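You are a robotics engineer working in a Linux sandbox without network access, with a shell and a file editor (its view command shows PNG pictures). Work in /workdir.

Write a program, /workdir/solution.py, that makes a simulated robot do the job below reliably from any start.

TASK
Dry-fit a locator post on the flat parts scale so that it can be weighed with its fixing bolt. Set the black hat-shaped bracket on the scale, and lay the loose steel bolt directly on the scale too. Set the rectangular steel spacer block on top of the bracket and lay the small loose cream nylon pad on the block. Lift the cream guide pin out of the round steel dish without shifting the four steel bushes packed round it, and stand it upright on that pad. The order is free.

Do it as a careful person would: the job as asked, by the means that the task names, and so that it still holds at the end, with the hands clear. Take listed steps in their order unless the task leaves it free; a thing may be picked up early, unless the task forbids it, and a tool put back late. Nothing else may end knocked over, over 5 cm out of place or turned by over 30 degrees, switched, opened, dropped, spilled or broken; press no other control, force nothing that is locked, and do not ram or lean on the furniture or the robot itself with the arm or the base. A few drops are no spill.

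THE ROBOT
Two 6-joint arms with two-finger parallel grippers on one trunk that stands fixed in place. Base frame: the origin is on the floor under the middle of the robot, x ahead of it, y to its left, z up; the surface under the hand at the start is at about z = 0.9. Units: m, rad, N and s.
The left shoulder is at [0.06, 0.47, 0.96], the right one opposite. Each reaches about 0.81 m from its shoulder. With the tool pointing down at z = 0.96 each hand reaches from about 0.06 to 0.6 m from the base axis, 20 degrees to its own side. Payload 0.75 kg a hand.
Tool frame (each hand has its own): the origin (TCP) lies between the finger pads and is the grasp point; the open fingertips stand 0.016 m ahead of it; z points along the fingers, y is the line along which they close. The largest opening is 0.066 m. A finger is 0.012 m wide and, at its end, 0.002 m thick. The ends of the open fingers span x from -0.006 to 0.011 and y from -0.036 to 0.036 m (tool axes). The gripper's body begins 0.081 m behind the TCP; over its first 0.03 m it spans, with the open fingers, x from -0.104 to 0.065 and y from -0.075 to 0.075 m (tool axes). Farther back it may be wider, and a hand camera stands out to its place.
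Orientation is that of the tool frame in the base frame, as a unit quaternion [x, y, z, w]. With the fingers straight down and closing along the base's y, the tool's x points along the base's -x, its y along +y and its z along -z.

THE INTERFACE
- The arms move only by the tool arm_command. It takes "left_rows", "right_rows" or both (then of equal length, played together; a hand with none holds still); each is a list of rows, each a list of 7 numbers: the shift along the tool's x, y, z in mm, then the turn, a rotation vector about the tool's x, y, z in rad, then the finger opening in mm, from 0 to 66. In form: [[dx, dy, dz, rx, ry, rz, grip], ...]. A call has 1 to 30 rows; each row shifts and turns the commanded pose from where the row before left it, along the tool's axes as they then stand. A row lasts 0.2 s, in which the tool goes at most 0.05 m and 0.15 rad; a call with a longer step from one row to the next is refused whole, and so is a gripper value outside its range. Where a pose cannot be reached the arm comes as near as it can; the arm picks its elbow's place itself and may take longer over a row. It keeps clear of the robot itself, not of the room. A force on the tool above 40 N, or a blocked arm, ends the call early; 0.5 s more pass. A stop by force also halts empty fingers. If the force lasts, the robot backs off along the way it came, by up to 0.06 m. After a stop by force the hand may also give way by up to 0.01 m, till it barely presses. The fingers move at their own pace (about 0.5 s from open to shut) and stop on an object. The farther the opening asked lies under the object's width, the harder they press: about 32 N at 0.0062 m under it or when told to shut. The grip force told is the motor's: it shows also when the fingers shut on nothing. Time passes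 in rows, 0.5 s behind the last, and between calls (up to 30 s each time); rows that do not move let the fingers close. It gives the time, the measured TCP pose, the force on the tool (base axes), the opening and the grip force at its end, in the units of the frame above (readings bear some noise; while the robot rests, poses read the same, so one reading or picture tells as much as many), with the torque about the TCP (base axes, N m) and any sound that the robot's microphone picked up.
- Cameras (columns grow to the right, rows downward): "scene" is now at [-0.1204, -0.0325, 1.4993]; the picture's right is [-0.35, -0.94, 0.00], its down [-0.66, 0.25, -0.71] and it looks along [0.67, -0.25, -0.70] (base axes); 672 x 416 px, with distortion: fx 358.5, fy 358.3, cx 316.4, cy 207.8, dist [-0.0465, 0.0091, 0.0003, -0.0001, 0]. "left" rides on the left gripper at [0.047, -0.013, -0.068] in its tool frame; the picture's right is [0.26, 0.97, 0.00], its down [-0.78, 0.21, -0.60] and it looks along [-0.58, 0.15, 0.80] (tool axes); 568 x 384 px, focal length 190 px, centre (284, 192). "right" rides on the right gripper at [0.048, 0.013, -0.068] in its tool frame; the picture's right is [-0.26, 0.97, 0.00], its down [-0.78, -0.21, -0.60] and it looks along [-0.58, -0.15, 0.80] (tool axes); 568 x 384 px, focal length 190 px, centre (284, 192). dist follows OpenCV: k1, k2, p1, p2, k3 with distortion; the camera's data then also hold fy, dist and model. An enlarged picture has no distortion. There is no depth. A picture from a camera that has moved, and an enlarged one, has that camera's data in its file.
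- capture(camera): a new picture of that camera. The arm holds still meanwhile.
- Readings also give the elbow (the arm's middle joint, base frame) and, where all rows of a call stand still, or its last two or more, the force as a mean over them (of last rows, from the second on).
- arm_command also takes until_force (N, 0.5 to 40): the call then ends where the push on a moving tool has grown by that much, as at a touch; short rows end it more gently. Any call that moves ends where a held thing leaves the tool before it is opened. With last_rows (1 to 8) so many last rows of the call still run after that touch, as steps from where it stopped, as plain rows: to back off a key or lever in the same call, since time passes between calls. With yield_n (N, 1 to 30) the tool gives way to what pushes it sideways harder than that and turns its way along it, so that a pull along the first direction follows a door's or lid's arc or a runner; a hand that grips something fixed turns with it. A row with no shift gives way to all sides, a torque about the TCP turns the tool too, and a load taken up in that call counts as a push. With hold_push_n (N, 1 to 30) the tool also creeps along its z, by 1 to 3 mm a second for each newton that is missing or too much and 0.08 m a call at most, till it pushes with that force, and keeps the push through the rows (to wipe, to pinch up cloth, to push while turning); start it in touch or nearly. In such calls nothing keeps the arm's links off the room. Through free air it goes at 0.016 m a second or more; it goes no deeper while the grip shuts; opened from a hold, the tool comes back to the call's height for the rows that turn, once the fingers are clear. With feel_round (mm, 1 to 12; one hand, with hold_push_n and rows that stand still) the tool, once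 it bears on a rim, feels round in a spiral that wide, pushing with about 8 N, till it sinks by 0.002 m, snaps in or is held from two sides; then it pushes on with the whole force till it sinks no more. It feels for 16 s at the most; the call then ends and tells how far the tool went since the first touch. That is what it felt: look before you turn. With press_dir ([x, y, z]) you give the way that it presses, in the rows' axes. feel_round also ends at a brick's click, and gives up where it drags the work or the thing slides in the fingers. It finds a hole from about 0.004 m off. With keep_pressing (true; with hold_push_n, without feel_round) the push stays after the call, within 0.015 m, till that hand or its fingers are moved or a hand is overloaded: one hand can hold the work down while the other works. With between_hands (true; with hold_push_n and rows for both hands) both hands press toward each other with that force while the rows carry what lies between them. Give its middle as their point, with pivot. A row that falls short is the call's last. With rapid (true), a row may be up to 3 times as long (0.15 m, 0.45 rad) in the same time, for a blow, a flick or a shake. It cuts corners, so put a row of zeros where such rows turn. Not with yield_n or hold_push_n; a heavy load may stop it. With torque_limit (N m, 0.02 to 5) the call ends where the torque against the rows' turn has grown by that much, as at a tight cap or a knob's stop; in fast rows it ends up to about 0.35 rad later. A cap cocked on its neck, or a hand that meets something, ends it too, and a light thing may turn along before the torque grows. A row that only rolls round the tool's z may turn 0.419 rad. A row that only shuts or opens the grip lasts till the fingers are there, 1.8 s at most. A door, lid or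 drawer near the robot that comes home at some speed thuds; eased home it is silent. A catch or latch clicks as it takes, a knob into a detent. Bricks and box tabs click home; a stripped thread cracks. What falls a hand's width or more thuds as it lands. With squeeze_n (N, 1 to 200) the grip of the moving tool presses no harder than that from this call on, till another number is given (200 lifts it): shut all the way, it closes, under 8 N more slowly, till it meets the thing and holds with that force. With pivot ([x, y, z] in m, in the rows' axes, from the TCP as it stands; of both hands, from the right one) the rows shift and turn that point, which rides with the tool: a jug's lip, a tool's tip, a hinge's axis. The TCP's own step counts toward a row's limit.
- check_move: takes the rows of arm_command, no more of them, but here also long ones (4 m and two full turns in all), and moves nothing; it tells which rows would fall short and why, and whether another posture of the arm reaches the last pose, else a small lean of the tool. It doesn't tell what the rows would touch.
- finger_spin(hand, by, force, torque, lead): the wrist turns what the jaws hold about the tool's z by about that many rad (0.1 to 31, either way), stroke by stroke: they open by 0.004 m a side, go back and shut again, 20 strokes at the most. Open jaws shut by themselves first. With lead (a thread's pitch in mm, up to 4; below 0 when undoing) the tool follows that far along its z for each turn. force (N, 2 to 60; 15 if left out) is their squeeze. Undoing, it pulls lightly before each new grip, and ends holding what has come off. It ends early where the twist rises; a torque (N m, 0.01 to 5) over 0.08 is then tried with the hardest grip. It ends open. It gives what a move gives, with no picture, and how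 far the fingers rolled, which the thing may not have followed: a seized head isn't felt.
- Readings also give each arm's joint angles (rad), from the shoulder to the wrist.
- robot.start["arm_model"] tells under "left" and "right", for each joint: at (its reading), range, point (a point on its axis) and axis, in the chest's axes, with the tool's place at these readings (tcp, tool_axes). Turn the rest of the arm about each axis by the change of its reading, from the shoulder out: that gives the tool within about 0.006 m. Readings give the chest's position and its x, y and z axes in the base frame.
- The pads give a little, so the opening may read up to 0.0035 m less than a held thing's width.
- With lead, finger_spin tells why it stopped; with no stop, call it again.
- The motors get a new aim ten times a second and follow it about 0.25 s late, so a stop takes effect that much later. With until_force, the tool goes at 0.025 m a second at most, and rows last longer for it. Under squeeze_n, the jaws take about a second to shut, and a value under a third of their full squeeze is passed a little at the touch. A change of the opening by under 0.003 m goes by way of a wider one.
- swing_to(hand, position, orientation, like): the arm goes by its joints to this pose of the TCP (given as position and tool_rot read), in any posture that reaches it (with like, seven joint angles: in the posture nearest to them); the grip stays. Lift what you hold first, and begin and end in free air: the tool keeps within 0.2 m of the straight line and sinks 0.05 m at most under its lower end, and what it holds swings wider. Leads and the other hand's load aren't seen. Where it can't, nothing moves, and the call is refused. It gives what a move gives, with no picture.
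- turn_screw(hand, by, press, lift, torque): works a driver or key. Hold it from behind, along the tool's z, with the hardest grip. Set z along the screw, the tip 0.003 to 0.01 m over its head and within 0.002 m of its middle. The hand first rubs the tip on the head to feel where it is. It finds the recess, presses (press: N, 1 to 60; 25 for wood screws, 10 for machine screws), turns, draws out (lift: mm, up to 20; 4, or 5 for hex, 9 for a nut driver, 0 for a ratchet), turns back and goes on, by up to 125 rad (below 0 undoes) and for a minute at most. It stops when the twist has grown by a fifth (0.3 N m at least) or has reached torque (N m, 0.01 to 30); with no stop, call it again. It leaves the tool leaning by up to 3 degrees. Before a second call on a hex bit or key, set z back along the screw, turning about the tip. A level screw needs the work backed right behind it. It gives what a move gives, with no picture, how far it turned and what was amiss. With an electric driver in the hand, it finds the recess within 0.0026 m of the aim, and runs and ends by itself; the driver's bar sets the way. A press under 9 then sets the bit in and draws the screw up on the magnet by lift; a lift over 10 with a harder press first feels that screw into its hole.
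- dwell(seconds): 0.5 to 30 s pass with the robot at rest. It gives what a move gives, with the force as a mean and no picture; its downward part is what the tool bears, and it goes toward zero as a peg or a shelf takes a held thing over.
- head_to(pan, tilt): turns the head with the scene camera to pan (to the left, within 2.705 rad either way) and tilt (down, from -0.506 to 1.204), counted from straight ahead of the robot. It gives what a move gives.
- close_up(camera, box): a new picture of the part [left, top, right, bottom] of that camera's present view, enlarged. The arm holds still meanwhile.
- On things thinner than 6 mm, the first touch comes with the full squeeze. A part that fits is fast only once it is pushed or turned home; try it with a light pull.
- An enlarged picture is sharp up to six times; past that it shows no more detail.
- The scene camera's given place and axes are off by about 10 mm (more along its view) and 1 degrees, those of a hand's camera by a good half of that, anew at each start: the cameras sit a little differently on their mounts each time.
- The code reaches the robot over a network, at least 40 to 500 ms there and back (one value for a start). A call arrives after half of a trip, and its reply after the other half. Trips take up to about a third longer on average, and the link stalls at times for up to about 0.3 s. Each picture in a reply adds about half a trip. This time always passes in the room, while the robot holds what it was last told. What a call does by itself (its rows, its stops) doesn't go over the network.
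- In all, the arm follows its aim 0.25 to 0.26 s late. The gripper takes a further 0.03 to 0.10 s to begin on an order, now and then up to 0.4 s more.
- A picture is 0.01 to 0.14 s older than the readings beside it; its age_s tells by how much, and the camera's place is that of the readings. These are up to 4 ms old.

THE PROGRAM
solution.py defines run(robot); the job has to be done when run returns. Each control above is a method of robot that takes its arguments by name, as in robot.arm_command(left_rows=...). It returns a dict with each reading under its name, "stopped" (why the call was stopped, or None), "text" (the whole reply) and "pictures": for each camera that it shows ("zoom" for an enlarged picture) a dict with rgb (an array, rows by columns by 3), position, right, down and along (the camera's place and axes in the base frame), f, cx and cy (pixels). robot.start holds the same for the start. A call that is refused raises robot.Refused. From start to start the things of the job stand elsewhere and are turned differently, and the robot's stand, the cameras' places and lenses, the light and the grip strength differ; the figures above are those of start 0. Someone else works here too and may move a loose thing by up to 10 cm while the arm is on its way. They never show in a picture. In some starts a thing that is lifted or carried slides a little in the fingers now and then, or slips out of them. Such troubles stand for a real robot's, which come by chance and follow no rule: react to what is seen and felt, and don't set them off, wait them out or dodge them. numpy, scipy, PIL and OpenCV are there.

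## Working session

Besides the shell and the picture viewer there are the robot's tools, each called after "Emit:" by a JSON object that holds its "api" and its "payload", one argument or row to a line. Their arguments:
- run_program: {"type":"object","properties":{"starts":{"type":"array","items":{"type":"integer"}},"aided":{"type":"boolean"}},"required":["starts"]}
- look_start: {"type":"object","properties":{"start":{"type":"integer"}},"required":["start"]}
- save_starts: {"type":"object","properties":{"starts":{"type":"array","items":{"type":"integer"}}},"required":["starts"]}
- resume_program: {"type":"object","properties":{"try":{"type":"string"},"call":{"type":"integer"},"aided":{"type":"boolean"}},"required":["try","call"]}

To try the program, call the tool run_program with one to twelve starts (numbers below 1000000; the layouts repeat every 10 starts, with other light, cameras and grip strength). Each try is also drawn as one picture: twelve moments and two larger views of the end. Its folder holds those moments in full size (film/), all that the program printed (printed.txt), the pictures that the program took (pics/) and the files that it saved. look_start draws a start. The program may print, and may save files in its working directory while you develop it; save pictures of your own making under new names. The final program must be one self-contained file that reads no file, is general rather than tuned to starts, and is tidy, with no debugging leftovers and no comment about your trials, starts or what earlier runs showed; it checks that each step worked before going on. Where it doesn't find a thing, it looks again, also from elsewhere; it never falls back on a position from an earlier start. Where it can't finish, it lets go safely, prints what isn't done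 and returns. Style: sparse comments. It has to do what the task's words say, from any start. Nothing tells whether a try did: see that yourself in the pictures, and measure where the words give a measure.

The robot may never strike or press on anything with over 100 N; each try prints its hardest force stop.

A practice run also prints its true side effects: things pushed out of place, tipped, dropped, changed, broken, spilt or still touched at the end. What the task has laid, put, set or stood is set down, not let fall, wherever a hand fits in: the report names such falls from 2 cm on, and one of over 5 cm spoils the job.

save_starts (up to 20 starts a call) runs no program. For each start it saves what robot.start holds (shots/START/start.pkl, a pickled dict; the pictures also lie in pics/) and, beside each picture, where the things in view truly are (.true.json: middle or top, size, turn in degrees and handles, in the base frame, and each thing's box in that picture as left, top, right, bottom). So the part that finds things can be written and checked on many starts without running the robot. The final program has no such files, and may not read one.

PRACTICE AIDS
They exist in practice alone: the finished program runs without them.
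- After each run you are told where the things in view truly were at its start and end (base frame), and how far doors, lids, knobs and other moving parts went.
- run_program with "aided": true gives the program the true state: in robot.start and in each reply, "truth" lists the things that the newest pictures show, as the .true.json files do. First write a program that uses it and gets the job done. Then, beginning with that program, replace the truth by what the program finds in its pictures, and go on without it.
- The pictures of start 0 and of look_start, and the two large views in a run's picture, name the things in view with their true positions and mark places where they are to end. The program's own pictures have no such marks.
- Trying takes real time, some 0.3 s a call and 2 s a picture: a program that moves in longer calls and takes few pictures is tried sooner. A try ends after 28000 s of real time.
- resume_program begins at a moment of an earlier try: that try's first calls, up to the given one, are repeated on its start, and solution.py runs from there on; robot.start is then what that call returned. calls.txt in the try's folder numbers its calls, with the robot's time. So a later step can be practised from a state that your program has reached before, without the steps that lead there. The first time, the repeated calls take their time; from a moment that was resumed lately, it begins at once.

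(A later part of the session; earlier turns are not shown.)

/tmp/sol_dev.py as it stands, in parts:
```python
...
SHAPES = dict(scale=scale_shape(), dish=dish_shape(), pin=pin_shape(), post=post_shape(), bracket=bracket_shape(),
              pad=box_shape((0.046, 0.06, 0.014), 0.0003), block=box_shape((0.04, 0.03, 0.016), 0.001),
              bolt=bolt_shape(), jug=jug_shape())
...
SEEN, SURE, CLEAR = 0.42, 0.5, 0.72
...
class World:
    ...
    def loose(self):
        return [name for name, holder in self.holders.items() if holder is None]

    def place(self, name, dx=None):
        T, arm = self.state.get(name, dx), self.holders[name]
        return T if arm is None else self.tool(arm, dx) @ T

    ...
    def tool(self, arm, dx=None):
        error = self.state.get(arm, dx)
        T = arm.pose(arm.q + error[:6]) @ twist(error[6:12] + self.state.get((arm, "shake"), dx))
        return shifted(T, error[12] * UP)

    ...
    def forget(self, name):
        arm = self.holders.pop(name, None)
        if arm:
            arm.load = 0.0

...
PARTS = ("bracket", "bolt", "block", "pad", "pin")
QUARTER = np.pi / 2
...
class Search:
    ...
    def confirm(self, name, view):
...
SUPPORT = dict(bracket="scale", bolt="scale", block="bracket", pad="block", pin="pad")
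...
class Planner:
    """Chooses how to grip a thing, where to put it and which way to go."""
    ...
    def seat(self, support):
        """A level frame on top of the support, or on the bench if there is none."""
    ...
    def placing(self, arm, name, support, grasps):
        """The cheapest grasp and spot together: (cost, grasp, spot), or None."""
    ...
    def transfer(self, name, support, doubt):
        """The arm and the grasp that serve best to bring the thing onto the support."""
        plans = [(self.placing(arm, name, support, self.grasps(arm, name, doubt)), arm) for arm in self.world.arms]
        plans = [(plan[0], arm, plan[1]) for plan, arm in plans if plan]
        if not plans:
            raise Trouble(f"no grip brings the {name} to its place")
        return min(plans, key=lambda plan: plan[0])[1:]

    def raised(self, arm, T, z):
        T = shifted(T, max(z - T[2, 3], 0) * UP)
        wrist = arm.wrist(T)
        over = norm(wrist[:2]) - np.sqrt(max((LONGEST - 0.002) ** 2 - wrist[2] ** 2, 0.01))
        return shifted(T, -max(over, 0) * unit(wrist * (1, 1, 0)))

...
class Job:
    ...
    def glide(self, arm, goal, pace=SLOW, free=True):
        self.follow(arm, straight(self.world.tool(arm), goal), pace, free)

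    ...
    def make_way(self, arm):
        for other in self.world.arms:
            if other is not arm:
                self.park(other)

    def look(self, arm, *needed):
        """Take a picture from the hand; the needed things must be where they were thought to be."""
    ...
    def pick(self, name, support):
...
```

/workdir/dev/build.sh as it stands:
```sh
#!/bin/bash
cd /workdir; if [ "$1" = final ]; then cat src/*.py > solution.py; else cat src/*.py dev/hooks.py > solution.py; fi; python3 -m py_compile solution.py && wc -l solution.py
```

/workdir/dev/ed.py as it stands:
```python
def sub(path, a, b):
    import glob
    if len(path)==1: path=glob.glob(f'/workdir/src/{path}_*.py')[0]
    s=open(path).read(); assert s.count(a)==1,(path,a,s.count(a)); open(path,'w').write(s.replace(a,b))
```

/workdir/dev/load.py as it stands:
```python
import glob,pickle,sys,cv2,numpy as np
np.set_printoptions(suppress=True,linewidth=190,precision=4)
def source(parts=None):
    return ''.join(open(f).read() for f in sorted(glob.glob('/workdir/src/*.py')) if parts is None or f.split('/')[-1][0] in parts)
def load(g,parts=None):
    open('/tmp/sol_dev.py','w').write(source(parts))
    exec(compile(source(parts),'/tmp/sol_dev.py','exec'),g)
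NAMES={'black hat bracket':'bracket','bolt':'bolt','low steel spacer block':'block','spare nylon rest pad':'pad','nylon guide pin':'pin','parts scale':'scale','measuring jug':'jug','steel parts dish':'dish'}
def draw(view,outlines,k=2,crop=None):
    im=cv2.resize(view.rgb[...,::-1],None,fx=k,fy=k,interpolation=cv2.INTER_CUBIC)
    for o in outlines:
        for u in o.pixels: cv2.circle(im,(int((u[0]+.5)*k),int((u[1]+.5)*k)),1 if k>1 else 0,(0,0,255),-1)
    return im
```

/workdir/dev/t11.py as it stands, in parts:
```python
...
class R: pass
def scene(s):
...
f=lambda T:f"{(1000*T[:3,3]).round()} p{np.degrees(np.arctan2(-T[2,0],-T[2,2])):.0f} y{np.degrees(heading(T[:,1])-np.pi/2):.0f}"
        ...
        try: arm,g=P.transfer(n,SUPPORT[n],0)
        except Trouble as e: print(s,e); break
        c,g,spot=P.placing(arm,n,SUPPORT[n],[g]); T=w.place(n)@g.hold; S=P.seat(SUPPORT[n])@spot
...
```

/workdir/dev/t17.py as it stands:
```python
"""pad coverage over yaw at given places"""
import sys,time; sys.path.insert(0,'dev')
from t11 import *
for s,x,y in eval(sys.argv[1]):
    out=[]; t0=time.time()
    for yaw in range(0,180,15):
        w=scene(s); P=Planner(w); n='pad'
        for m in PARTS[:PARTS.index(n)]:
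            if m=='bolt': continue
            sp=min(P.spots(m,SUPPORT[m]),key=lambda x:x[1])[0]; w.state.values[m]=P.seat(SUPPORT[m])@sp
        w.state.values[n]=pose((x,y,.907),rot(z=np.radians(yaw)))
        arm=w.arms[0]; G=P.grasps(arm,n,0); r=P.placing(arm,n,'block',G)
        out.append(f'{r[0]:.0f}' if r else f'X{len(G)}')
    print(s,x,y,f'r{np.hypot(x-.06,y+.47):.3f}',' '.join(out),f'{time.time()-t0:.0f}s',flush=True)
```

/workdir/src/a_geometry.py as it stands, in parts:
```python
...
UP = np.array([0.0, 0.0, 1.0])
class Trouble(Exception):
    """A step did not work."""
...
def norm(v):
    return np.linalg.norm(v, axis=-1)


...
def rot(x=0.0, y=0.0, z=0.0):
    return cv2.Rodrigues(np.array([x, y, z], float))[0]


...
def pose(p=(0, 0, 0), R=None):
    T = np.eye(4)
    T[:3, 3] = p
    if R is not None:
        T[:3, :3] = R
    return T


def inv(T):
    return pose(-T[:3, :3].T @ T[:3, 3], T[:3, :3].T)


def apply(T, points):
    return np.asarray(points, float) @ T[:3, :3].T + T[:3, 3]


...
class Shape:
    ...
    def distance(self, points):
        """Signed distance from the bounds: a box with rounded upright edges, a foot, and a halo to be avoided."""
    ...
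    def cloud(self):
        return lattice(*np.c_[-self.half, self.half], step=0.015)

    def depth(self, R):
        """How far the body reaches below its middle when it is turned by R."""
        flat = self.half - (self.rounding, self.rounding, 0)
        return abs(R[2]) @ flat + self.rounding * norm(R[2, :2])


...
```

```bash
cd /workdir && python3 - <<'E'
import sys; sys.path.insert(0,'dev')
from ed import sub
sub('f','''        self.world = world

    def complete''','''        self.world = world
        self.doubted = collections.defaultdict(list)

    def complete''')
sub('f','''            agreement = self.confirm(name, view) - 0.3 * sigma[3]
''','''            agreement = self.confirm(name, view) - 0.3 * sigma[3]
            agreement -= 0.1 * sum(norm(place - world.place(name)[:3, 3]) < 0.02 for place in self.doubted[name])
''')
sub('f','''    def verify(self, name):''','''    def doubt(self, name):
        """Forget the thing, and ask for better evidence before finding it at the same place again."""
        self.doubted[name].append(self.world.place(name)[:3, 3])
        self.world.forget(name)

    def verify(self, name):''')
sub('g','''        """The arm and the grasp that serve best to bring the thing onto the support."""''','''        """The arm and the grasp that serve best to bring the thing onto the support, or None."""''')
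sub('g','''        if not plans:
            raise Trouble(f"no grip brings the {name} to its place")
        return min(plans, key=lambda plan: plan[0])[1:]
''','''        return min(plans, key=lambda plan: plan[0])[1:] if plans else None
''')
sub('h','''        arm, grasp = self.planner.transfer(name, support, 2 * max(self.tries[name] - 2, 0))
        self.make_way(arm)
''','''        plan = self.planner.transfer(name, support, 2 * max(self.tries[name] - 2, 0))
        if plan is None:
            self.search.doubt(name)
            raise Trouble(f"no grip brings the {name} to its place")
        arm, grasp = plan
        self.make_way(arm)
''')
E
grep -n "transfer" dev/*.py | head; cat runs/011_start1/printed.txt | head -30; grep -n "plan\|TROUBLE" runs/011_start1/trace.txt | cut -c1-220
```

```text
dev/t11.py:21:        try: arm,g=P.transfer(n,SUPPORT[n],0)
dev/t16.py:20:            arm,gr=P.transfer(n,SUPPORT[n],0); c=P.placing(arm,n,SUPPORT[n],[gr])[0]
the left arm stopped: stopped in row 16 (left hand): the held thing left the tool; the commanded pose is now the measured one
something holds the right hand up
no grip brings the pin to its place
no grip brings the pin to its place
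no grip brings the pin to its place
no grip brings the pin to its place
no grip brings the pin to its place
no grip brings the pin to its place
no grip brings the pin to its place
no grip brings the pin to its place
not done: the pin is not on the pad
calls 192 real 777 {'swing_to': 7, 'capture': 56, 'close_up': 138, 'arm_command': 398} ['[54] TROUBLE the left arm stopped: stopped in row 16 (left hand): the held thing left the tool; the commanded pose is now the measured one', '[124] TROUBLE something holds the right hand up', '[157] TROUBLE no grip brings the pin to its place', '[163] TROUBLE no grip brings the pin to its place', '[167] TROUBLE no grip brings the pin to its place', '[171] TROUBLE no grip brings the pin to its place', '[175] TROUBLE no grip brings the pin to its place', '[179] TROUBLE no grip brings the pin to its place', '[183] TROUBLE no grip brings the pin to its place', '[187] TROUBLE no grip brings the pin to its place']
31:[14] plan bracket right cost 0.3 (0.2) w 0.044 [ 467.5 -270.8  924.6] pitch 40 yaw -34 -> [469.2   3.4 942.7] pitch 40 yaw 90
47:[28] plan bracket right cost 0.1 (0.0) w 0.0432 [ 458.  -281.3  960.5] pitch 39 yaw -34 -> [477.1 -11.2 941.3] pitch 40 yaw -0
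59:[39] plan bolt right cost 2.6 (0.8) w 0.0096 [ 391.9 -136.   916.3] pitch 46 yaw -209 -> [440.2  47.9 934.1] pitch 46 yaw -0
60:[39] plan bolt left cost 1.9 (0.2) w 0.0096 [ 376.8 -127.6  916.3] pitch 46 yaw -29 -> [452.2  47.8 934.1] pitch 46 yaw -0
75:[54] TROUBLE the left arm stopped: stopped in row 16 (left hand): the held thing left the tool; the commanded pose is now the measured one
92:[69] plan bolt right cost 3.0 (0.4) w 0.0096 [ 375.6 -124.7  916.2] pitch 46 yaw -21 -> [454.2  46.6 934.1] pitch 46 yaw -1
93:[69] plan bolt left cost 2.3 (0.7) w 0.0096 [ 375.6 -124.7  916.2] pitch 46 yaw -21 -> [454.2  46.6 934.1] pitch 46 yaw -1
109:[84] plan bolt left cost 1.4 (0.0) w 0.008 [ 374.3 -125.   951.2] pitch 46 yaw -21 -> [451.7  46.5 934.9] pitch 46 yaw -0
120:[94] plan block right cost 0.4 (0.4) w 0.04 [ 358.1 -188.7  917.9] pitch 40 yaw -40 -> [486.2 -18.7 958.2] pitch 40 yaw 90
121:[94] plan block left cost 1.8 (1.8) w 0.04 [ 357.1 -187.8  916.3] pitch 51 yaw -40 -> [486.2  -4.5 956.7] pitch 51 yaw -90
135:[105] plan block right cost 0.1 (0.0) w 0.0392 [ 358.1 -188.7  956.1] pitch 40 yaw -40 -> [486.3 -17.2 957.2] pitch 38 yaw -270
148:[118] plan pad right cost 4.0 (4.0) w 0.06 [ 693.2 -170.5  916.3] pitch 51 yaw -14 -> [489.1 -17.1 972.9] pitch 51 yaw 89
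154:[124] TROUBLE something holds the right hand up
165:[131] plan pad right cost 4.0 (4.0) w 0.06 [ 693.4 -171.3  916.3] pitch 51 yaw -14 -> [488.3 -16.9 972.7] pitch 51 yaw 88
179:[144] plan pad right cost 0.0 (0.0) w 0.0588 [ 692.2 -173.9  953.7] pitch 51 yaw -14 -> [488.5 -15.  970.8] pitch 50 yaw 88
192:[157] TROUBLE no grip brings the pin to its place
202:[163] TROUBLE no grip brings the pin to its place
211:[167] TROUBLE no grip brings the pin to its place
220:[171] TROUBLE no grip brings the pin to its place
227:[175] TROUBLE no grip brings the pin to its place
234:[179] TROUBLE no grip brings the pin to its place
243:[183] TROUBLE no grip brings the pin to its place
250:[187] TROUBLE no grip brings the pin to its place
```

```bash
cd /workdir && python3 - <<'E'
import sys; sys.path.insert(0,'dev')
from ed import sub
sub('h','''        self.parked, self.placed = set(), set()
''','''        self.parked, self.placed = set(), {"scale"}
''')
sub('h','''            if agreement[name] < SEEN:
                raise Trouble''','''            if agreement[name] < SEEN:
                if name in world.loose() and name not in self.placed:
                    self.search.doubt(name)
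                raise Trouble''')
E
sed -i 's/try: arm,g=P.transfer(n,SUPPORT\[n\],0)/try: arm,g=P.transfer(n,SUPPORT[n],0)/; s/except Trouble as e: print(s,e); break/except TypeError as e: print(s,n,"no grip"); break/' dev/t11.py; grep -n "except" dev/t16.py dev/t17.py; sed -i 's/except Trouble/except TypeError/' dev/t16.py; dev/build.sh
```

```text
dev/t16.py:23:        except Trouble as e: out.append(f'X{str(e)[:7]}@{(1000*T[:2,3]).round()}g{1000*g:.0f}')
1736 solution.py
```

Emit:
{"api": "run_program", "payload": {
  "starts": [5,7,8,9,11,12],
  "aided": true
}}

```text
start 5: the program ran to its end; ended at 359 s after 157 calls; force stops 0; side effects: none; picture: runs/012_start5/film.png
truly, at the start (base frame, m): black hat bracket middle [0.556, -0.382, 0.911], turned 134.0 degrees; parts scale pan top [0.492, -0.099, 0.918], turned 90.0 degrees; bolt middle [0.386, -0.403, 0.909], turned 66.0 degrees; low steel spacer block middle [0.479, -0.289, 0.908], turned 83.0 degrees; spare nylon rest pad middle [0.565, -0.279, 0.907], turned 130.0 degrees; nylon guide pin middle [0.52, 0.101, 0.969], turned 90.0 degrees; steel spacer bush middle [0.52, 0.139, 0.929], turned 90.0 degrees; steel spacer bush middle [0.52, 0.063, 0.929], turned 90.0 degrees; steel spacer bush middle [0.482, 0.101, 0.929], turned 90.0 degrees; steel spacer bush middle [0.558, 0.101, 0.929], turned 90.0 degrees; measuring jug middle [0.44, -0.58, 0.972], turned 120.0 degrees; parts scale middle [0.51, -0.099, 0.909], turned 90.0 degrees
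truly, at the end (base frame, m): black hat bracket middle [0.484, -0.069, 0.929], turned 180.0 degrees; parts scale pan top [0.492, -0.099, 0.918], turned 90.0 degrees; bolt middle [0.472, -0.147, 0.927], turned -1.0 degrees; low steel spacer block middle [0.486, -0.064, 0.948], turned 178.0 degrees; spare nylon rest pad middle [0.487, -0.064, 0.963], turned 179.0 degrees; nylon guide pin middle [0.485, -0.064, 1.025], turned 119.0 degrees; steel spacer bush middle [0.52, 0.139, 0.929], turned 90.0 degrees; steel spacer bush middle [0.52, 0.063, 0.929], turned 90.0 degrees; steel spacer bush middle [0.482, 0.101, 0.929], turned 90.0 degrees; steel spacer bush middle [0.558, 0.101, 0.929], turned 90.0 degrees; measuring jug middle [0.44, -0.58, 0.972], turned 120.0 degrees; lid middle [0.46, -0.85, 1.16], turned 110.0 degrees
truly, parts that move: parts scale tare button slides from 0 (shut) to 2 (open) mm: -0 at the start, -0 to -0 on the way, -0 at the end
the right arm stopped: stopped in row 17 (right hand): the held thing left the tool; the commanded pose is now the measured one
calls 158 real 636 {'capture': 53, 'close_up': 49, 'arm_command': 379} ['[26] TROUBLE the right arm stopped: stopped in row 17 (right hand): the held thing left the tool; the commanded pose is now the measured one']

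start 7: the program ran to its end; ended at 357 s after 150 calls; force stops 0; side effects: none; picture: runs/012_start7/film.png
truly, at the start (base frame, m): black hat bracket middle [0.469, -0.323, 0.911], turned 96.0 degrees; parts scale pan top [0.423, -0.05, 0.918], turned 90.0 degrees; bolt middle [0.372, -0.365, 0.909], turned -147.0 degrees; low steel spacer block middle [0.534, -0.209, 0.908], turned 10.0 degrees; spare nylon rest pad middle [0.617, -0.204, 0.907], turned 133.0 degrees; nylon guide pin middle [0.451, 0.15, 0.969], turned 90.0 degrees; steel spacer bush middle [0.451, 0.188, 0.929], turned 90.0 degrees; steel spacer bush middle [0.451, 0.112, 0.929], turned 90.0 degrees; steel spacer bush middle [0.413, 0.15, 0.929], turned 90.0 degrees; steel spacer bush middle [0.489, 0.15, 0.929], turned 90.0 degrees; parts scale middle [0.441, -0.05, 0.909], turned 90.0 degrees; steel parts dish middle [0.451, 0.15, 0.921], turned 90.0 degrees; parts scale tare button middle [0.527, 0.005, 0.919], slid to -0.0 (shut 0.0, open 0.002); measuring jug middle [0.44, -0.58, 0.972], turned 120.0 degrees
truly, at the end (base frame, m): black hat bracket middle [0.422, -0.04, 0.929], turned 0.0 degrees; parts scale pan top [0.423, -0.05, 0.918], turned 90.0 degrees; bolt middle [0.403, -0.099, 0.927], turned 178.0 degrees; low steel spacer block middle [0.422, -0.038, 0.948], turned 91.0 degrees; spare nylon rest pad middle [0.422, -0.038, 0.963], turned 90.0 degrees; nylon guide pin middle [0.424, -0.039, 1.025], turned 36.0 degrees; steel spacer bush middle [0.451, 0.188, 0.929], turned 90.0 degrees; steel spacer bush middle [0.451, 0.112, 0.929], turned 90.0 degrees; steel spacer bush middle [0.413, 0.15, 0.929], turned 90.0 degrees; steel spacer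 bush middle [0.489, 0.15, 0.929], turned 90.0 degrees; measuring jug middle [0.44, -0.58, 0.972], turned 120.0 degrees; lid middle [0.46, -0.85, 1.16], turned 110.0 degrees
truly, parts that move: parts scale tare button slides from 0 (shut) to 2 (open) mm: -0 at the start, -0 to -0 on the way, -0 at the end
the right arm stopped: stopped in row 16 (right hand): the held thing left the tool; the commanded pose is now the measured one
calls 151 real 632 {'swing_to': 7, 'capture': 55, 'close_up': 49, 'arm_command': 371} ['[86] TROUBLE the right arm stopped: stopped in row 16 (right hand): the held thing left the tool; the commanded pose is now the measured one']

start 8: the program ran to its end; ended at 404 s after 162 calls; force stops 0; side effects: none; picture: runs/012_start8/film.png
truly, at the start (base frame, m): black hat bracket middle [0.5, -0.203, 0.911], turned 107.0 degrees; parts scale pan top [0.455, -0.05, 0.918], turned 90.0 degrees; bolt middle [0.317, -0.327, 0.909], turned 26.0 degrees; low steel spacer block middle [0.45, -0.344, 0.908], turned -16.0 degrees; spare nylon rest pad middle [0.631, -0.252, 0.907], turned -20.0 degrees; nylon guide pin middle [0.483, 0.15, 0.969], turned 90.0 degrees; steel spacer bush middle [0.483, 0.188, 0.929], turned 90.0 degrees; steel spacer bush middle [0.483, 0.112, 0.929], turned 90.0 degrees; steel spacer bush middle [0.445, 0.15, 0.929], turned 90.0 degrees; steel spacer bush middle [0.521, 0.15, 0.929], turned 90.0 degrees; parts scale middle [0.473, -0.05, 0.909], turned 90.0 degrees; parts scale tare button middle [0.559, 0.005, 0.919], slid to -0.0 (shut 0.0, open 0.002); steel parts dish middle [0.483, 0.15, 0.921], turned 90.0 degrees; measuring jug middle [0.44, -0.58, 0.972], turned 120.0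 degrees
truly, at the end (base frame, m): black hat bracket middle [0.435, -0.049, 0.929], turned 90.0 degrees; parts scale pan top [0.455, -0.05, 0.918], turned 90.0 degrees; bolt middle [0.506, -0.08, 0.927], turned 88.0 degrees; low steel spacer block middle [0.437, -0.046, 0.948], turned 89.0 degrees; spare nylon rest pad middle [0.439, -0.042, 0.963], turned 88.0 degrees; nylon guide pin middle [0.437, -0.046, 1.025], turned 84.0 degrees; steel spacer bush middle [0.483, 0.188, 0.929], turned 90.0 degrees; steel spacer bush middle [0.483, 0.112, 0.929], turned 90.0 degrees; steel spacer bush middle [0.445, 0.15, 0.929], turned 90.0 degrees; steel spacer bush middle [0.521, 0.15, 0.929], turned 90.0 degrees; measuring jug middle [0.44, -0.58, 0.972], turned 120.0 degrees; lid middle [0.46, -0.85, 1.16], turned 110.0 degrees
truly, parts that move: parts scale tare button slides from 0 (shut) to 2 (open) mm: -0 at the start, -0 to -0 on the way, -0 at the end
the right arm stopped: stopped in row 9 (right hand): the held thing left the tool; the commanded pose is now the measured one
calls 163 real 665 {'capture': 68, 'close_up': 47, 'arm_command': 410} ['[50] TROUBLE the right arm stopped: stopped in row 9 (right hand): the held thing left the tool; the commanded pose is now the measured one']

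start 9: the program ran to its end; ended at 338 s after 138 calls; force stops 0; side effects: none; picture: runs/012_start9/film.png
truly, at the start (base frame, m): black hat bracket middle [0.534, -0.399, 0.911], turned 88.0 degrees; parts scale pan top [0.437, -0.05, 0.918], turned 90.0 degrees; bolt middle [0.306, -0.385, 0.909], turned -138.0 degrees; low steel spacer block middle [0.338, -0.261, 0.908], turned -89.0 degrees; spare nylon rest pad middle [0.547, -0.24, 0.907], turned -169.0 degrees; nylon guide pin middle [0.465, 0.15, 0.969], turned 90.0 degrees; steel spacer bush middle [0.465, 0.188, 0.929], turned 90.0 degrees; steel spacer bush middle [0.465, 0.112, 0.929], turned 90.0 degrees; steel spacer bush middle [0.427, 0.15, 0.929], turned 90.0 degrees; steel spacer bush middle [0.503, 0.15, 0.929], turned 90.0 degrees; measuring jug middle [0.44, -0.58, 0.972], turned 120.0 degrees; parts scale middle [0.455, -0.05, 0.909], turned 90.0 degrees; steel parts dish middle [0.465, 0.15, 0.921], turned 90.0 degrees; parts scale tare button middle [0.541, 0.005, 0.919], slid to -0.0 (shut 0.0, open 0.002)
truly, at the end (base frame, m): black hat bracket middle [0.437, -0.06, 0.929], turned 179.0 degrees; parts scale pan top [0.437, -0.05, 0.918], turned 90.0 degrees; bolt middle [0.409, -0.001, 0.927], turned -1.0 degrees; low steel spacer block middle [0.44, -0.055, 0.948], turned -1.0 degrees; spare nylon rest pad middle [0.439, -0.056, 0.963], turned 179.0 degrees; nylon guide pin middle [0.439, -0.056, 1.025], turned 105.0 degrees; steel spacer bush middle [0.465, 0.188, 0.929], turned 90.0 degrees; steel spacer bush middle [0.465, 0.112, 0.929], turned 90.0 degrees; steel spacer bush middle [0.427, 0.15, 0.929], turned 90.0 degrees; steel spacer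 bush middle [0.503, 0.15, 0.929], turned 90.0 degrees; measuring jug middle [0.44, -0.58, 0.972], turned 120.0 degrees; lid middle [0.46, -0.85, 1.16], turned 110.0 degrees
truly, parts that move: parts scale tare button slides from 0 (shut) to 2 (open) mm: -0 at the start, -0 to -0 on the way, -0 at the end
calls 139 real 578 {'capture': 49, 'close_up': 30, 'arm_command': 360} []

start 11: the program ran to its end; ended at 400 s after 164 calls; force stops 0; side effects: none; picture: runs/012_start11/film.png
truly, at the start (base frame, m): black hat bracket middle [0.47, -0.282, 0.911], turned -33.0 degrees; parts scale pan top [0.487, 0.0, 0.918], turned 90.0 degrees; bolt middle [0.383, -0.127, 0.909], turned 150.0 degrees; low steel spacer block middle [0.366, -0.19, 0.908], turned -129.0 degrees; spare nylon rest pad middle [0.704, -0.167, 0.907], turned 166.0 degrees; nylon guide pin middle [0.515, 0.2, 0.969], turned 90.0 degrees; steel spacer bush middle [0.515, 0.238, 0.929], turned 90.0 degrees; steel spacer bush middle [0.515, 0.162, 0.929], turned 90.0 degrees; steel spacer bush middle [0.477, 0.2, 0.929], turned 90.0 degrees; steel spacer bush middle [0.553, 0.2, 0.929], turned 90.0 degrees; parts scale middle [0.505, 0.0, 0.909], turned 90.0 degrees; steel parts dish middle [0.515, 0.2, 0.921], turned 90.0 degrees; parts scale tare button middle [0.591, 0.055, 0.919], slid to -0.0 (shut 0.0, open 0.002); measuring jug middle [0.49, -0.53, 0.972], turned 120.0 degrees
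truly, at the end (base frame, m): black hat bracket middle [0.467, -0.01, 0.929], turned 90.0 degrees; parts scale pan top [0.487, 0.0, 0.918], turned 90.0 degrees; bolt middle [0.536, -0.031, 0.927], turned -91.0 degrees; low steel spacer block middle [0.466, -0.009, 0.948], turned -1.0 degrees; spare nylon rest pad middle [0.465, -0.005, 0.963], turned -93.0 degrees; nylon guide pin middle [0.465, -0.008, 1.025], turned 102.0 degrees; steel spacer bush middle [0.515, 0.238, 0.929], turned 90.0 degrees; steel spacer bush middle [0.515, 0.162, 0.929], turned 90.0 degrees; steel spacer bush middle [0.477, 0.2, 0.929], turned 90.0 degrees; steel spacer bush middle [0.553, 0.2, 0.929], turned 90.0 degrees; measuring jug middle [0.49, -0.53, 0.972], turned 120.0 degrees; lid middle [0.51, -0.8, 1.16], turned 110.0 degrees
truly, parts that move: parts scale tare button slides from 0 (shut) to 2 (open) mm: -0 at the start, -0 to -0 on the way, -0 at the end
the right arm stopped: stopped in row 15 (right hand): the held thing left the tool; the commanded pose is now the measured one
calls 165 real 678 {'swing_to': 7, 'capture': 55, 'close_up': 44, 'arm_command': 426} ['[26] TROUBLE the right arm stopped: stopped in row 15 (right hand): the held thing left the tool; the commanded pose is now the measured one']

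start 12: the program ran to its end; ended at 351 s after 132 calls; force stops 0; side effects: none; picture: runs/012_start12/film.png
truly, at the start (base frame, m): black hat bracket middle [0.453, -0.41, 0.911], turned -179.0 degrees; parts scale pan top [0.384, -0.05, 0.918], turned 90.0 degrees; bolt middle [0.312, -0.256, 0.909], turned -89.0 degrees; low steel spacer block middle [0.396, -0.21, 0.908], turned -120.0 degrees; spare nylon rest pad middle [0.534, -0.285, 0.907], turned 110.0 degrees; nylon guide pin middle [0.412, 0.15, 0.969], turned 90.0 degrees; steel spacer bush middle [0.412, 0.188, 0.929], turned 90.0 degrees; steel spacer bush middle [0.412, 0.112, 0.929], turned 90.0 degrees; steel spacer bush middle [0.374, 0.15, 0.929], turned 90.0 degrees; steel spacer bush middle [0.45, 0.15, 0.929], turned 90.0 degrees; measuring jug middle [0.44, -0.58, 0.972], turned 120.0 degrees; parts scale middle [0.402, -0.05, 0.909], turned 90.0 degrees; steel parts dish middle [0.412, 0.15, 0.921], turned 90.0 degrees; parts scale tare button middle [0.488, 0.005, 0.919], slid to -0.0 (shut 0.0, open 0.002)
truly, at the end (base frame, m): black hat bracket middle [0.385, -0.04, 0.929], turned 0.0 degrees; parts scale pan top [0.384, -0.05, 0.918], turned 90.0 degrees; bolt middle [0.365, -0.1, 0.927], turned 179.0 degrees; low steel spacer block middle [0.389, -0.035, 0.948], turned -89.0 degrees; spare nylon rest pad middle [0.391, -0.036, 0.963], turned 180.0 degrees; nylon guide pin middle [0.388, -0.036, 1.025], turned 90.0 degrees; steel spacer bush middle [0.412, 0.188, 0.929], turned 90.0 degrees; steel spacer bush middle [0.412, 0.112, 0.929], turned 90.0 degrees; steel spacer bush middle [0.374, 0.15, 0.929], turned 90.0 degrees; steel spacer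 bush middle [0.45, 0.15, 0.929], turned 90.0 degrees; measuring jug middle [0.44, -0.58, 0.972], turned 120.0 degrees; lid middle [0.46, -0.85, 1.16], turned 110.0 degrees; steel parts dish middle [0.412, 0.15, 0.921], turned 90.0 degrees
truly, parts that move: parts scale tare button slides from 0 (shut) to 2 (open) mm: -0 at the start, -0 to -0 on the way, -0 at the end
calls 133 real 606 {'capture': 57, 'close_up': 43, 'arm_command': 347} []
```

```bash
cd /workdir; for p in "5 26" "7 86" "8 50" "11 26"; do set -- $p; echo "== $1"; grep -n -B4 -A12 "^\[$2\] TROUBLE" runs/012_start$1/trace.txt | cut -d- -f2- | cut -c1-170 | grep -v "see head  post"; done
```

```text
== 5
[22] see right  post 0.84 bracket 0.94[-1.6  1.2  0.1] pad 0.96[-1.7  1.8  0.1] | tool moved [ 1.   1.  -0.3][0.2 0.2 0.3]
[23] drive right 22mm miss [-0.2  0.   0.9] q [ 1.3 -1.4  0.4 -3.4  1.7  6.9] F [-1.3 -1.1 -1.5]
[24] see right  post 0.96 bracket 0.95[-1.7  1.5  0.3] pad 0.97[-1.6  1.9  0.1] | tool moved [ 0.3  0.6 -0.3][ 0.  -0.   0.1]
[25] fingers (0.0,) 0.0432 32.2
37:[26] TROUBLE the right arm stopped: stopped in row 17 (right hand): the held thing left the tool; the commanded pose is now the measured one
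[26] drive right 40mm miss [-1.7  0.1 -0.9] q [ 0.2 -4.4  8.4  3.2 -3.5  2.5] F [-7.1 -2.7 -3.2]
[29] fingers (0.0,) 0.0 23.4
[30] drive right 417mm miss [-1.6  0.9 -0.2] q [ 2.7 -9.6  6.4  0.1 -3.8  0.9] F [-1.4  0.2  2.9]
[31] see head  dish 0.96 pin 0.92[0.7 2.2 0.1]
[33] see head  scale 1.00 pad 0.95[-1.4  1.2  0.1] block 0.83[-1.5  1.9 -0. ] bolt 0.69[-3.6  2.9 -0.5]
[34] see head  block 0.91[-1.5  1.9 -0. ] bolt 0.71[-3.6  2.8 -0.5]
[34] see head  block 0.91[-1.5  1.9 -0. ] bolt 0.83[-2.5  2.1 -0.5]
[34] see head  block 0.91[-1.5  1.9 -0. ] bolt 0.86[-1.9  1.6 -1.2]
[35] see head  scale 0.93 dish 0.93 pin 0.87[1.1 2.2 0.2]
== 7
[82] see right  post 0.76 scale 0.96 pad 0.98[ 3.7 -2.6  0.2] | tool moved [ 0.1 -0.1 -0.4][0.  0.3 0.1]
[83] drive right 23mm miss [-0.1 -0.2  0.1] q [ -1.4  -2.4   5.7   7.3  -5.7 -10.9] F [-10.8  -3.1  -3.4]
[84] see right  post 0.67 pad 0.98[ 3.9 -2.7  0.2] | tool moved [-0.   0.2 -0.1][-0.1  0.1  0. ]
[85] fingers (0.0,) 0.0449 33.0
102:[86] TROUBLE the right arm stopped: stopped in row 16 (right hand): the held thing left the tool; the commanded pose is now the measured one
[86] drive right 40mm miss [0.8 0.6 0.4] q [  0.4   4.9 -10.4  -1.1   6.8   0.8] F [11.9  3.6  4.3]
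[89] fingers (0.0,) 0.0 25.6
[90] drive right 543mm miss [-1.3 -0.5 -0.5] q [-6.  -5.5  4.9  0.6 -1.5 -2.6] F [-3.2  2.2 -8.4]
[91] see head  dish 0.94 pin 0.88[ 4.9 -2.7  0. ]
[92] see head  scale 0.95 dish 0.89 bracket 0.91[ 5.  -2.7  0. ] bolt 0.72[ 4.3 -3.6 -0.7] block 0.98[ 4.3 -2.9  0.1]
[93] see head  scale 1.00 bracket 0.90[ 5.3 -2.9  0. ] bolt 0.71[ 4.5 -3.9 -0.8] block 0.95[ 4.5 -3.2  0.1]
[93] see head  scale 1.00 bracket 0.90[ 5.3 -2.9  0. ] bolt 0.71[ 4.5 -3.9 -0.8] block 0.95[ 4.5 -3.2  0.1]
[93] see head  scale 1.00 bracket 0.90[ 5.3 -2.9  0. ] bolt 0.68[ 4.5 -3.9 -0.9] block 0.95[ 4.5 -3.2  0.1]
[94] see head  scale 0.91 dish 0.96 pin 0.93[ 5.3 -2.8  0. ] bracket 0.86[ 5.1 -2.8  0. ]
[97] see head  scale 0.90 dish 0.90 pin 0.91[ 5.2 -2.8  0.1] bracket 0.92[ 5.1 -2.7 -0. ] bolt 0.71[ 4.3 -3.7 -0.8] block 0.93[ 4.4 -2.9  0.1]
== 8
[47] fingers (0.0,) 0.0084 22.9
[48] drive right 40mm miss [ 0.2 -1.1  0.4] q [-3.9 -3.1  1.5  0.3 -0.6 -5.2] F [3.5 3.2 1.3]
[49] see right  scale 0.57 dish 0.69 bolt 0.84[4.1 0.  0.9] inhand[-0.3  0.  -0.5][-0.4 -1.1  0. ] | tool moved [0.3 0.4 0.2][-0.2  0.  -0.2]
[49] plan bolt right cost 0.7 (0.0) w 0.0084 [ 311.4 -332.1  959. ] pitch 22 yaw 27 -> [506.9 -89.1 935.9] pitch 21 yaw 90
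66:[50] TROUBLE the right arm stopped: stopped in row 9 (right hand): the held thing left the tool; the commanded pose is now the measured one
[50] drive right 312mm miss [-128.9 -179.7   27. ] q [ -72.2 -838.9 1141.  -235.2 -430.7  762.1] F [11.6  6.7  2.9]
[53] fingers (0.0,) 0.0 16.2
[54] drive right 332mm miss [-0.6 -0.3  0.7] q [-2.2 -1.9 -1.3 -0.5  0.5 -5.8] F [-1.4  0.3 -2.2]
[55] see head  dish 0.94 pin 0.91[ 1.4  0.2 -0. ]
[57] see head  pad 0.94[3.2 1.5 0. ] block 0.83[ 3.3  0.5 -0. ]
[58] see head  scale 0.97 bracket 0.91[ 2.5 -0.2  0.1]
[59] see head  scale 0.82 dish 0.95 pin 0.93[ 1.2  0.1 -0. ] bracket 1.00[ 2.5 -0.1  0.1]
[62] see head  scale 0.86 dish 0.90 pin 0.93[ 1.   0.3 -0. ] pad 0.92[3.2 1.6 0. ] bracket 0.86[2.3 0.1 0. ]
[62] see head  bolt 0.67[ 2.2  2.1 -0.5]
== 11
[22] see right  bracket 0.97[-4.2 -2.1 -0. ] | tool moved [-0.2 -0.2  0.1][-0.1 -0.1  0. ]
[23] drive right 23mm miss [-0.9  0.4 -1.2] q [ 2.1 -0.   5.  -2.8 -3.8  6.1] F [5.6 4.5 0.8]
[24] see right  bracket 0.94[-4.1 -2.4  0. ] | tool moved [ 0.1 -0.  -0.2][-0.1 -0.1 -0. ]
[25] fingers (0.0,) 0.0431 29.8
39:[26] TROUBLE the right arm stopped: stopped in row 15 (right hand): the held thing left the tool; the commanded pose is now the measured one
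[26] drive right 40mm miss [-0.6 -0.1 -0.4] q [-1.1 -1.6  2.1  4.6 -1.8 -3.3] F [2.1 2.4 2.4]
[29] fingers (0.0,) 0.0 23.1
[30] drive right 394mm miss [-0.3  0.6 -1.1] q [ 2.4 -4.   6.5  0.7 -3.9 -0.4] F [1.3 0.  7.2]
[31] see head  dish 0.95 pin 0.91[-0.5 -2.2 -0.1]
[33] see head  scale 1.00 block 0.79[-3.8 -0.9 -0. ] bolt 0.84[-3.5 -1.1 -0.4]
[34] see head  scale 0.98 block 0.76[-3.7 -0.9 -0.1] bolt 0.80[-3.4 -1.1 -0.4]
[35] see head  scale 0.97 dish 0.96 pin 0.92[ 0.1 -2.2 -0. ]
```

```bash
cd /workdir && cat dev/t16.py; cat > dev/t18.py <<'E'
"""lying pin: planner coverage"""
import sys; sys.path.insert(0,'dev')
from t11 import *
rng=np.random.default_rng(1)
for s in eval(sys.argv[1]):
    w=scene(s); P=Planner(w)
    for n in PARTS[:4]:
        arm,g=P.transfer(n,SUPPORT[n],0); c,g,spot=P.placing(arm,n,SUPPORT[n],[g]); w.state.values[n]=P.seat(SUPPORT[n])@spot
    d=w.place('dish')[:3,3]; out=[]
    for k in range(int(sys.argv[2])):
        a=rng.uniform(0,2*np.pi)
        if k%2: p=d+(rng.uniform(-.02,.02),rng.uniform(-.02,.02),.022+.018)
        else:
            while 1:
                p=np.r_[d[:2]+rng.uniform(-.2,.2,2),.918]; T=pose(p,rot(z=a)@rot(y=np.pi/2))
                if p[0]>.3 and min(SHAPES[o].distance(apply(inv(w.place(o))@T,SHAPES['pin'].cloud())).min() for o in ('dish','scale'))>0: break
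        w.state.values['pin']=pose(p,rot(z=a)@rot(y=np.pi/2))
        r=P.transfer('pin','pad',0)
        tag=f"{'dish' if k%2 else (1000*p[:2]).round()} a{np.degrees(a):.0f}"
        if r is None:
            r2=P.transfer('pin',None,0)
            out.append(f'{tag} X aside:{r2 is not None}')
        else:
            arm,g=r; c,g,spot=P.placing(arm,'pin','pad',[g]); out.append(f"{tag} {arm.side} {c:.0f} {f(w.place('pin')@g.hold)} -> {f(P.seat('pad')@spot@g.hold)}")
    print(s,*out,sep='\n  ')
E
timeout 550 python3 dev/t18.py "(0,2)" 10
```

```text
"""planner coverage when one thing is moved by up to 10 cm: t16.py layouts names N"""
import sys,time; sys.path.insert(0,'dev')
from t11 import *
rng=np.random.default_rng(1)
for s in eval(sys.argv[1]):
  for n in sys.argv[2].split(','):
    out=[]
    for k in range(int(sys.argv[3])):
        w=scene(s); P=Planner(w)
        for m in PARTS[:PARTS.index(n)]:
            sp=min(P.spots(m,SUPPORT[m]),key=lambda x:x[1])[0]; w.state.values[m]=P.seat(SUPPORT[m])@sp
        T0=w.place(n)
        while True:
            a=rng.uniform(0,7); T=nudged(T0,np.r_[rng.uniform(.06,.1)*np.array([np.cos(a),np.sin(a),0]),0,0,rng.normal()*.3])
            pts=apply(T,SHAPES[n].cloud())
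            g=min((SHAPES[o].distance(apply(inv(w.place(o)),pts)).min() if o!='jug' else norm(pts[:,:2]-w.place(o)[:2,3]).min()-.06) for o in w.loose() if o!=n)
            if g>.012 and T[0,3]>.29: break
        w.state.values[n]=T
        try:
            arm,gr=P.transfer(n,SUPPORT[n],0); c=P.placing(arm,n,SUPPORT[n],[gr])[0]
            arm.q=arm.joints(pose(PARKED[arm.side],tool_axes(0,.2))); path,gaps=P.route(arm,hover(T@gr.hold))
            out.append(f'{c:.0f}' if c<8 else f'{c:.0f}@{(1000*T[:2,3]).round()}')
        except TypeError as e: out.append(f'X{str(e)[:7]}@{(1000*T[:2,3]).round()}g{1000*g:.0f}')
    print(s,n,' '.join(out),flush=True)
0
  [648.   8.] a184 X aside:False
  dish a342 X aside:True
  [583.  71.] a298 X aside:True
  dish a163 left 0 [446. 148. 967.] p32 y-17 -> [ 435.  -59. 1032.] p-58 y-195
  [373. 250.] a73 left 0 [375. 256. 924.] p22 y-107 -> [ 435.  -59. 1031.] p-68 y-195
  dish a101 left 0 [466. 176. 967.] p32 y-79 -> [ 435.  -59. 1032.] p-58 y-195
  [656. 156.] a346 X aside:True
  dish a42 X aside:True
  [635. -34.] a221 right 2 [629. -39. 923.] p40 y41 -> [ 436.  -59. 1033.] p-50 y-195
  dish a190 left 0 [459. 131. 967.] p32 y10 -> [ 435.  -59. 1032.] p-58 y-195
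2
  [553. 187.] a231 X aside:False
  dish a94 left 0 [425. 158. 967.] p32 y-86 -> [ 379.  -39. 1032.] p-58 y-195
  [540. 223.] a184 left 1 [534. 223. 924.] p22 y4 -> [ 378.  -40. 1031.] p-68 y-180
  dish a283 right 3 [402. 153. 965.] p65 y-257 -> [ 385.  -42. 1034.] p-25 y-75
  [557. 301.] a69 left 1 [559. 307. 923.] p32 y-111 -> [ 385.  -35. 1032.] p-58 y75
  dish a170 left 0 [396. 132. 967.] p32 y-10 -> [ 385.  -35. 1032.] p-58 y75
  [500. 284.] a232 left 0 [496. 279. 924.] p22 y52 -> [ 378.  -40. 1031.] p-68 y-180
  dish a101 left 0 [399. 163. 967.] p32 y-79 -> [ 379.  -39. 1032.] p-58 y-195
  [597.  10.] a290 X aside:True
  dish a174 left 0 [421. 148. 967.] p32 y-6 -> [ 385.  -35. 1032.] p-58 y75
```

```bash
cd /workdir && python3 - <<'E'
import sys; sys.path.insert(0,'dev')
from ed import sub
sub('f','''             bracket=[(rot(), np.pi), (rot(x=np.pi), np.pi), (rot(x=QUARTER), 2 * np.pi)],''','''             bracket=[(rot(), np.pi), (rot(x=QUARTER), 2 * np.pi), (rot(x=np.pi), np.pi)],''')
sub('g','''        """Free places on the bench where the thing can wait."""''','''        """Free places on the bench where the thing can wait: upright, or else with its top towards the robot."""''')
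sub('g','''            gap = min(SHAPES[other].distance(apply(inv(world.place(other)), [middle + 0.01 * UP]))[0] for other in others)
''','''            low = [middle + 0.01 * UP]
            gap = min(SHAPES[other].distance(apply(inv(world.place(other)), low))[0] for other in others)
''')
sub('g','''                yield pose((*middle[:2], shape.depth(R)), rot(z=turn * np.pi / 6) @ R), cost + 3 * unusual
''','''                R = rot(z=turn * np.pi / 6) @ R
                yield pose((*middle[:2], shape.depth(R)), R), cost + 5 * unusual + 3 * R[0, 2]
''')
sub('g','''    def transfer(self, name, support, doubt):
        """The arm and the grasp that serve best to bring the thing onto the support, or None."""
        plans = [(self.placing(arm, name, support, self.grasps(arm, name, doubt)), arm) for arm in self.world.arms]
        plans = [(plan[0], arm, plan[1]) for plan, arm in plans if plan]
        return min(plans, key=lambda plan: plan[0])[1:] if plans else None
''','''    def transfer(self, name, support, doubt):
        """The best arm and grasp, and where they bring the thing: onto the support, or else aside for a new grip."""
        grasps = {arm: self.grasps(arm, name, doubt) for arm in self.world.arms}
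        for target in dict.fromkeys((support, None)):
            plans = [(self.placing(arm, name, target, grasps[arm]), arm) for arm in grasps]
            plans = [(plan[0], arm, plan[1], target) for plan, arm in plans if plan]
            if plans:
                return min(plans, key=lambda plan: plan[0])[1:]
        return None
''')
sub('h','''        arm, grasp = plan
''','''        arm, grasp, support = plan
''')
sub('h','''        self.glide(arm, self.planner.raised(arm, world.tool(arm), world.tool(arm)[2, 3] + 0.04))
        self.look(arm, name)
''','''        self.glide(arm, self.planner.raised(arm, world.tool(arm), world.tool(arm)[2, 3] + 0.04))
        self.look(arm, name)
        return support
''')
sub('h','''    def pick(self, name, support):
''','''    def pick(self, name, support):
        """Grip and lift the thing; gives the support that this grip can bring it to."""
''')
sub('h','''                self.pick(first, support)
''','''                support = self.pick(first, support)
''')
E
sed -i 's/arm,g=P.transfer/arm,g,_=P.transfer/' dev/t11.py; sed -i 's/arm,gr=P.transfer(n,SUPPORT\[n\],0); c=P.placing(arm,n,SUPPORT\[n\],\[gr\])\[0\]/arm,gr,su=P.transfer(n,SUPPORT[n],0); c=P.placing(arm,n,su,[gr])[0]+100*(su is None)/' dev/t16.py
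cat > dev/t18.py <<'E'
"""lying pin: planner coverage"""
import sys; sys.path.insert(0,'dev')
from t11 import *
rng=np.random.default_rng(1)
for s in eval(sys.argv[1]):
    w=scene(s); P=Planner(w)
    for n in PARTS[:4]:
        arm,g,_=P.transfer(n,SUPPORT[n],0); c,g,spot=P.placing(arm,n,SUPPORT[n],[g]); w.state.values[n]=P.seat(SUPPORT[n])@spot
    d=w.place('dish')[:3,3]; out=[]
    for k in range(int(sys.argv[2])):
        a=rng.uniform(-1.5,1.5)
        if k%2: p=d+(rng.uniform(-.02,.02),rng.uniform(-.02,.02),.022+.018)
        else:
            while 1:
                p=np.r_[d[:2]+rng.uniform(-.15,.15,2),.918]; T=pose(p,rot(z=a)@rot(y=np.pi/2))
                if p[0]>.3 and min(SHAPES[o].distance(apply(inv(w.place(o))@T,SHAPES['pin'].cloud())).min() for o in ('dish','scale'))>0: break
        w.state.values['pin']=pose(p,rot(z=a)@rot(y=np.pi/2))
        tag=f"{'dish' if k%2 else (1000*p[:2]).round()} a{np.degrees(a):.0f}"
        for _ in range(4):
            r=P.transfer('pin','pad',0)
            if r is None: tag+=' X'; break
            arm,g,su=r; c,g,spot=P.placing(arm,'pin',su,[g]); T=w.state.values['pin']=P.seat(su)@spot
            tag+=f" | {arm.side} {su} {c:.0f} {(1000*T[:3,3]).round()} {T[:3,2].round(1)}"
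            if su: break
        out.append(tag)
    print(s,*out,sep='\n  ')
E
timeout 550 python3 dev/t18.py "(0,2)" 6
```

```text
0
  [603.  94.] a2 X
  dish a-13 | left None 5 [517. 280. 918.] [-0.9 -0.5  0. ] | left pad 2 [ 440.  -60. 1025.] [0. 0. 1.]
  [326. 226.] a9 | left pad 1 [ 440.  -60. 1025.] [0. 0. 1.]
  dish a7 | left None 4 [350. 240. 918.] [-1.  0.  0.] | left pad 0 [ 440.  -60. 1025.] [0. 0. 1.]
  [612. 288.] a-34 | left None 4 [483. 320. 918.] [-0.9 -0.5  0. ] | left pad 0 [ 440.  -60. 1025.] [0. 0. 1.]
  dish a39 | left None 5 [350. 280. 918.] [-1.  0.  0.] | left pad 0 [ 440.  -60. 1025.] [0. 0. 1.]
2
  [553. 155.] a-58 | left None 6 [483. 280. 918.] [-0.9 -0.5  0. ] | left pad 1 [ 384.  -40. 1025.] [0. 0. 1.]
  dish a-66 | left None 4 [350. 280. 918.] [-0.9 -0.5  0. ] | left pad 0 [ 384.  -40. 1025.] [0. 0. 1.]
  [340. 252.] a19 | left None 5 [350. 280. 918.] [-0.9 -0.5  0. ] | left pad 0 [ 384.  -40. 1025.] [0. 0. 1.]
  dish a2 | left None 4 [517. 240. 918.] [-1.  0.  0.] | left pad 2 [ 384.  -40. 1025.] [0. 0. 1.]
  [508. 205.] a-61 X
  dish a49 | left pad 0 [ 384.  -40. 1025.] [0. 0. 1.]
```

```bash
cd /workdir && grep -n "def transfer" -A10 src/g_plan.py && dev/build.sh && timeout 400 python3 dev/t11.py "(1,9)"
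```

```text
181:    def transfer(self, name, support, doubt):
182-        """The best arm and grasp, and where they bring the thing: onto the support, or else aside for a new grip."""
183-        grasps = {arm: self.grasps(arm, name, doubt) for arm in self.world.arms}
184-        for target in dict.fromkeys((support, None)):
185-            plans = [(self.placing(arm, name, target, grasps[arm]), arm) for arm in grasps]
186-            plans = [(plan[0], arm, plan[1], target) for plan, arm in plans if plan]
187-            if plans:
188-                return min(plans, key=lambda plan: plan[0])[1:]
189-        return None
190-
191-    def raised(self, arm, T, z):
1744 solution.py
1 bracket right 0.3 (0.1) w0.044 [ 466. -280.  925.] p32 y-33 gap 43 span 0.425 -> [467. -14. 943.] p32 y90 0.558 [-20. -10.] 1.4s
1 bolt right 1.1 (0.4) w0.0096 [ 381. -126.  916.] p46 y-30 gap 18 span 0.470 -> [537. -33. 934.] p46 y90 0.571 [ 50. -30.] 2.6s
1 block right 0.4 (0.4) w0.04 [ 361. -186.  918.] p40 y-39 gap 31 span 0.431 -> [467. -16. 958.] p40 y90 0.542 [0. 0.] 0.9s
1 pad right 4.5 (4.5) w0.06 [ 696. -165.  916.] p51 y-14 gap 11 span 0.600 -> [459. -10. 972.] p51 y-0 0.539 [0. 0.] 0.9s
1 pin left 0.1 (0.1) w0.036 [514. 204. 988.] p40 y-75 gap 28 span 0.479 -> [ 464.   -7. 1044.] p40 y-45 0.551 [0. 0.] 0.4s
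9 bracket right 0.3 (0.2) w0.044 [ 534. -396.  926.] p22 y-92 gap 24 span 0.522 -> [434. -60. 944.] p22 y0 0.535 [  0. -10.] 1.2s
9 bolt right 1.7 (0.3) w0.0096 [ 314. -378.  918.] p-25 y42 gap 45 span 0.377 -> [396.   0. 936.] p-25 y-180 0.556 [-30.  50.] 1.6s
9 block right 0.0 (0.0) w0.04 [ 334. -261.  919.] p22 y1 gap 62 span 0.322 -> [433. -60. 959.] p22 y-0 0.540 [0. 0.] 0.5s
9 pad right 0.2 (0.2) w0.046 [ 548. -244.  919.] p22 y-259 gap 22 span 0.544 -> [437. -64. 975.] p22 y90 0.541 [0. 0.] 1.1s
9 pin left 0.2 (0.2) w0.036 [464. 154. 987.] p46 y-75 gap 28 span 0.440 -> [ 435.  -56. 1043.] p46 y-60 0.550 [0. 0.] 0.5s
```

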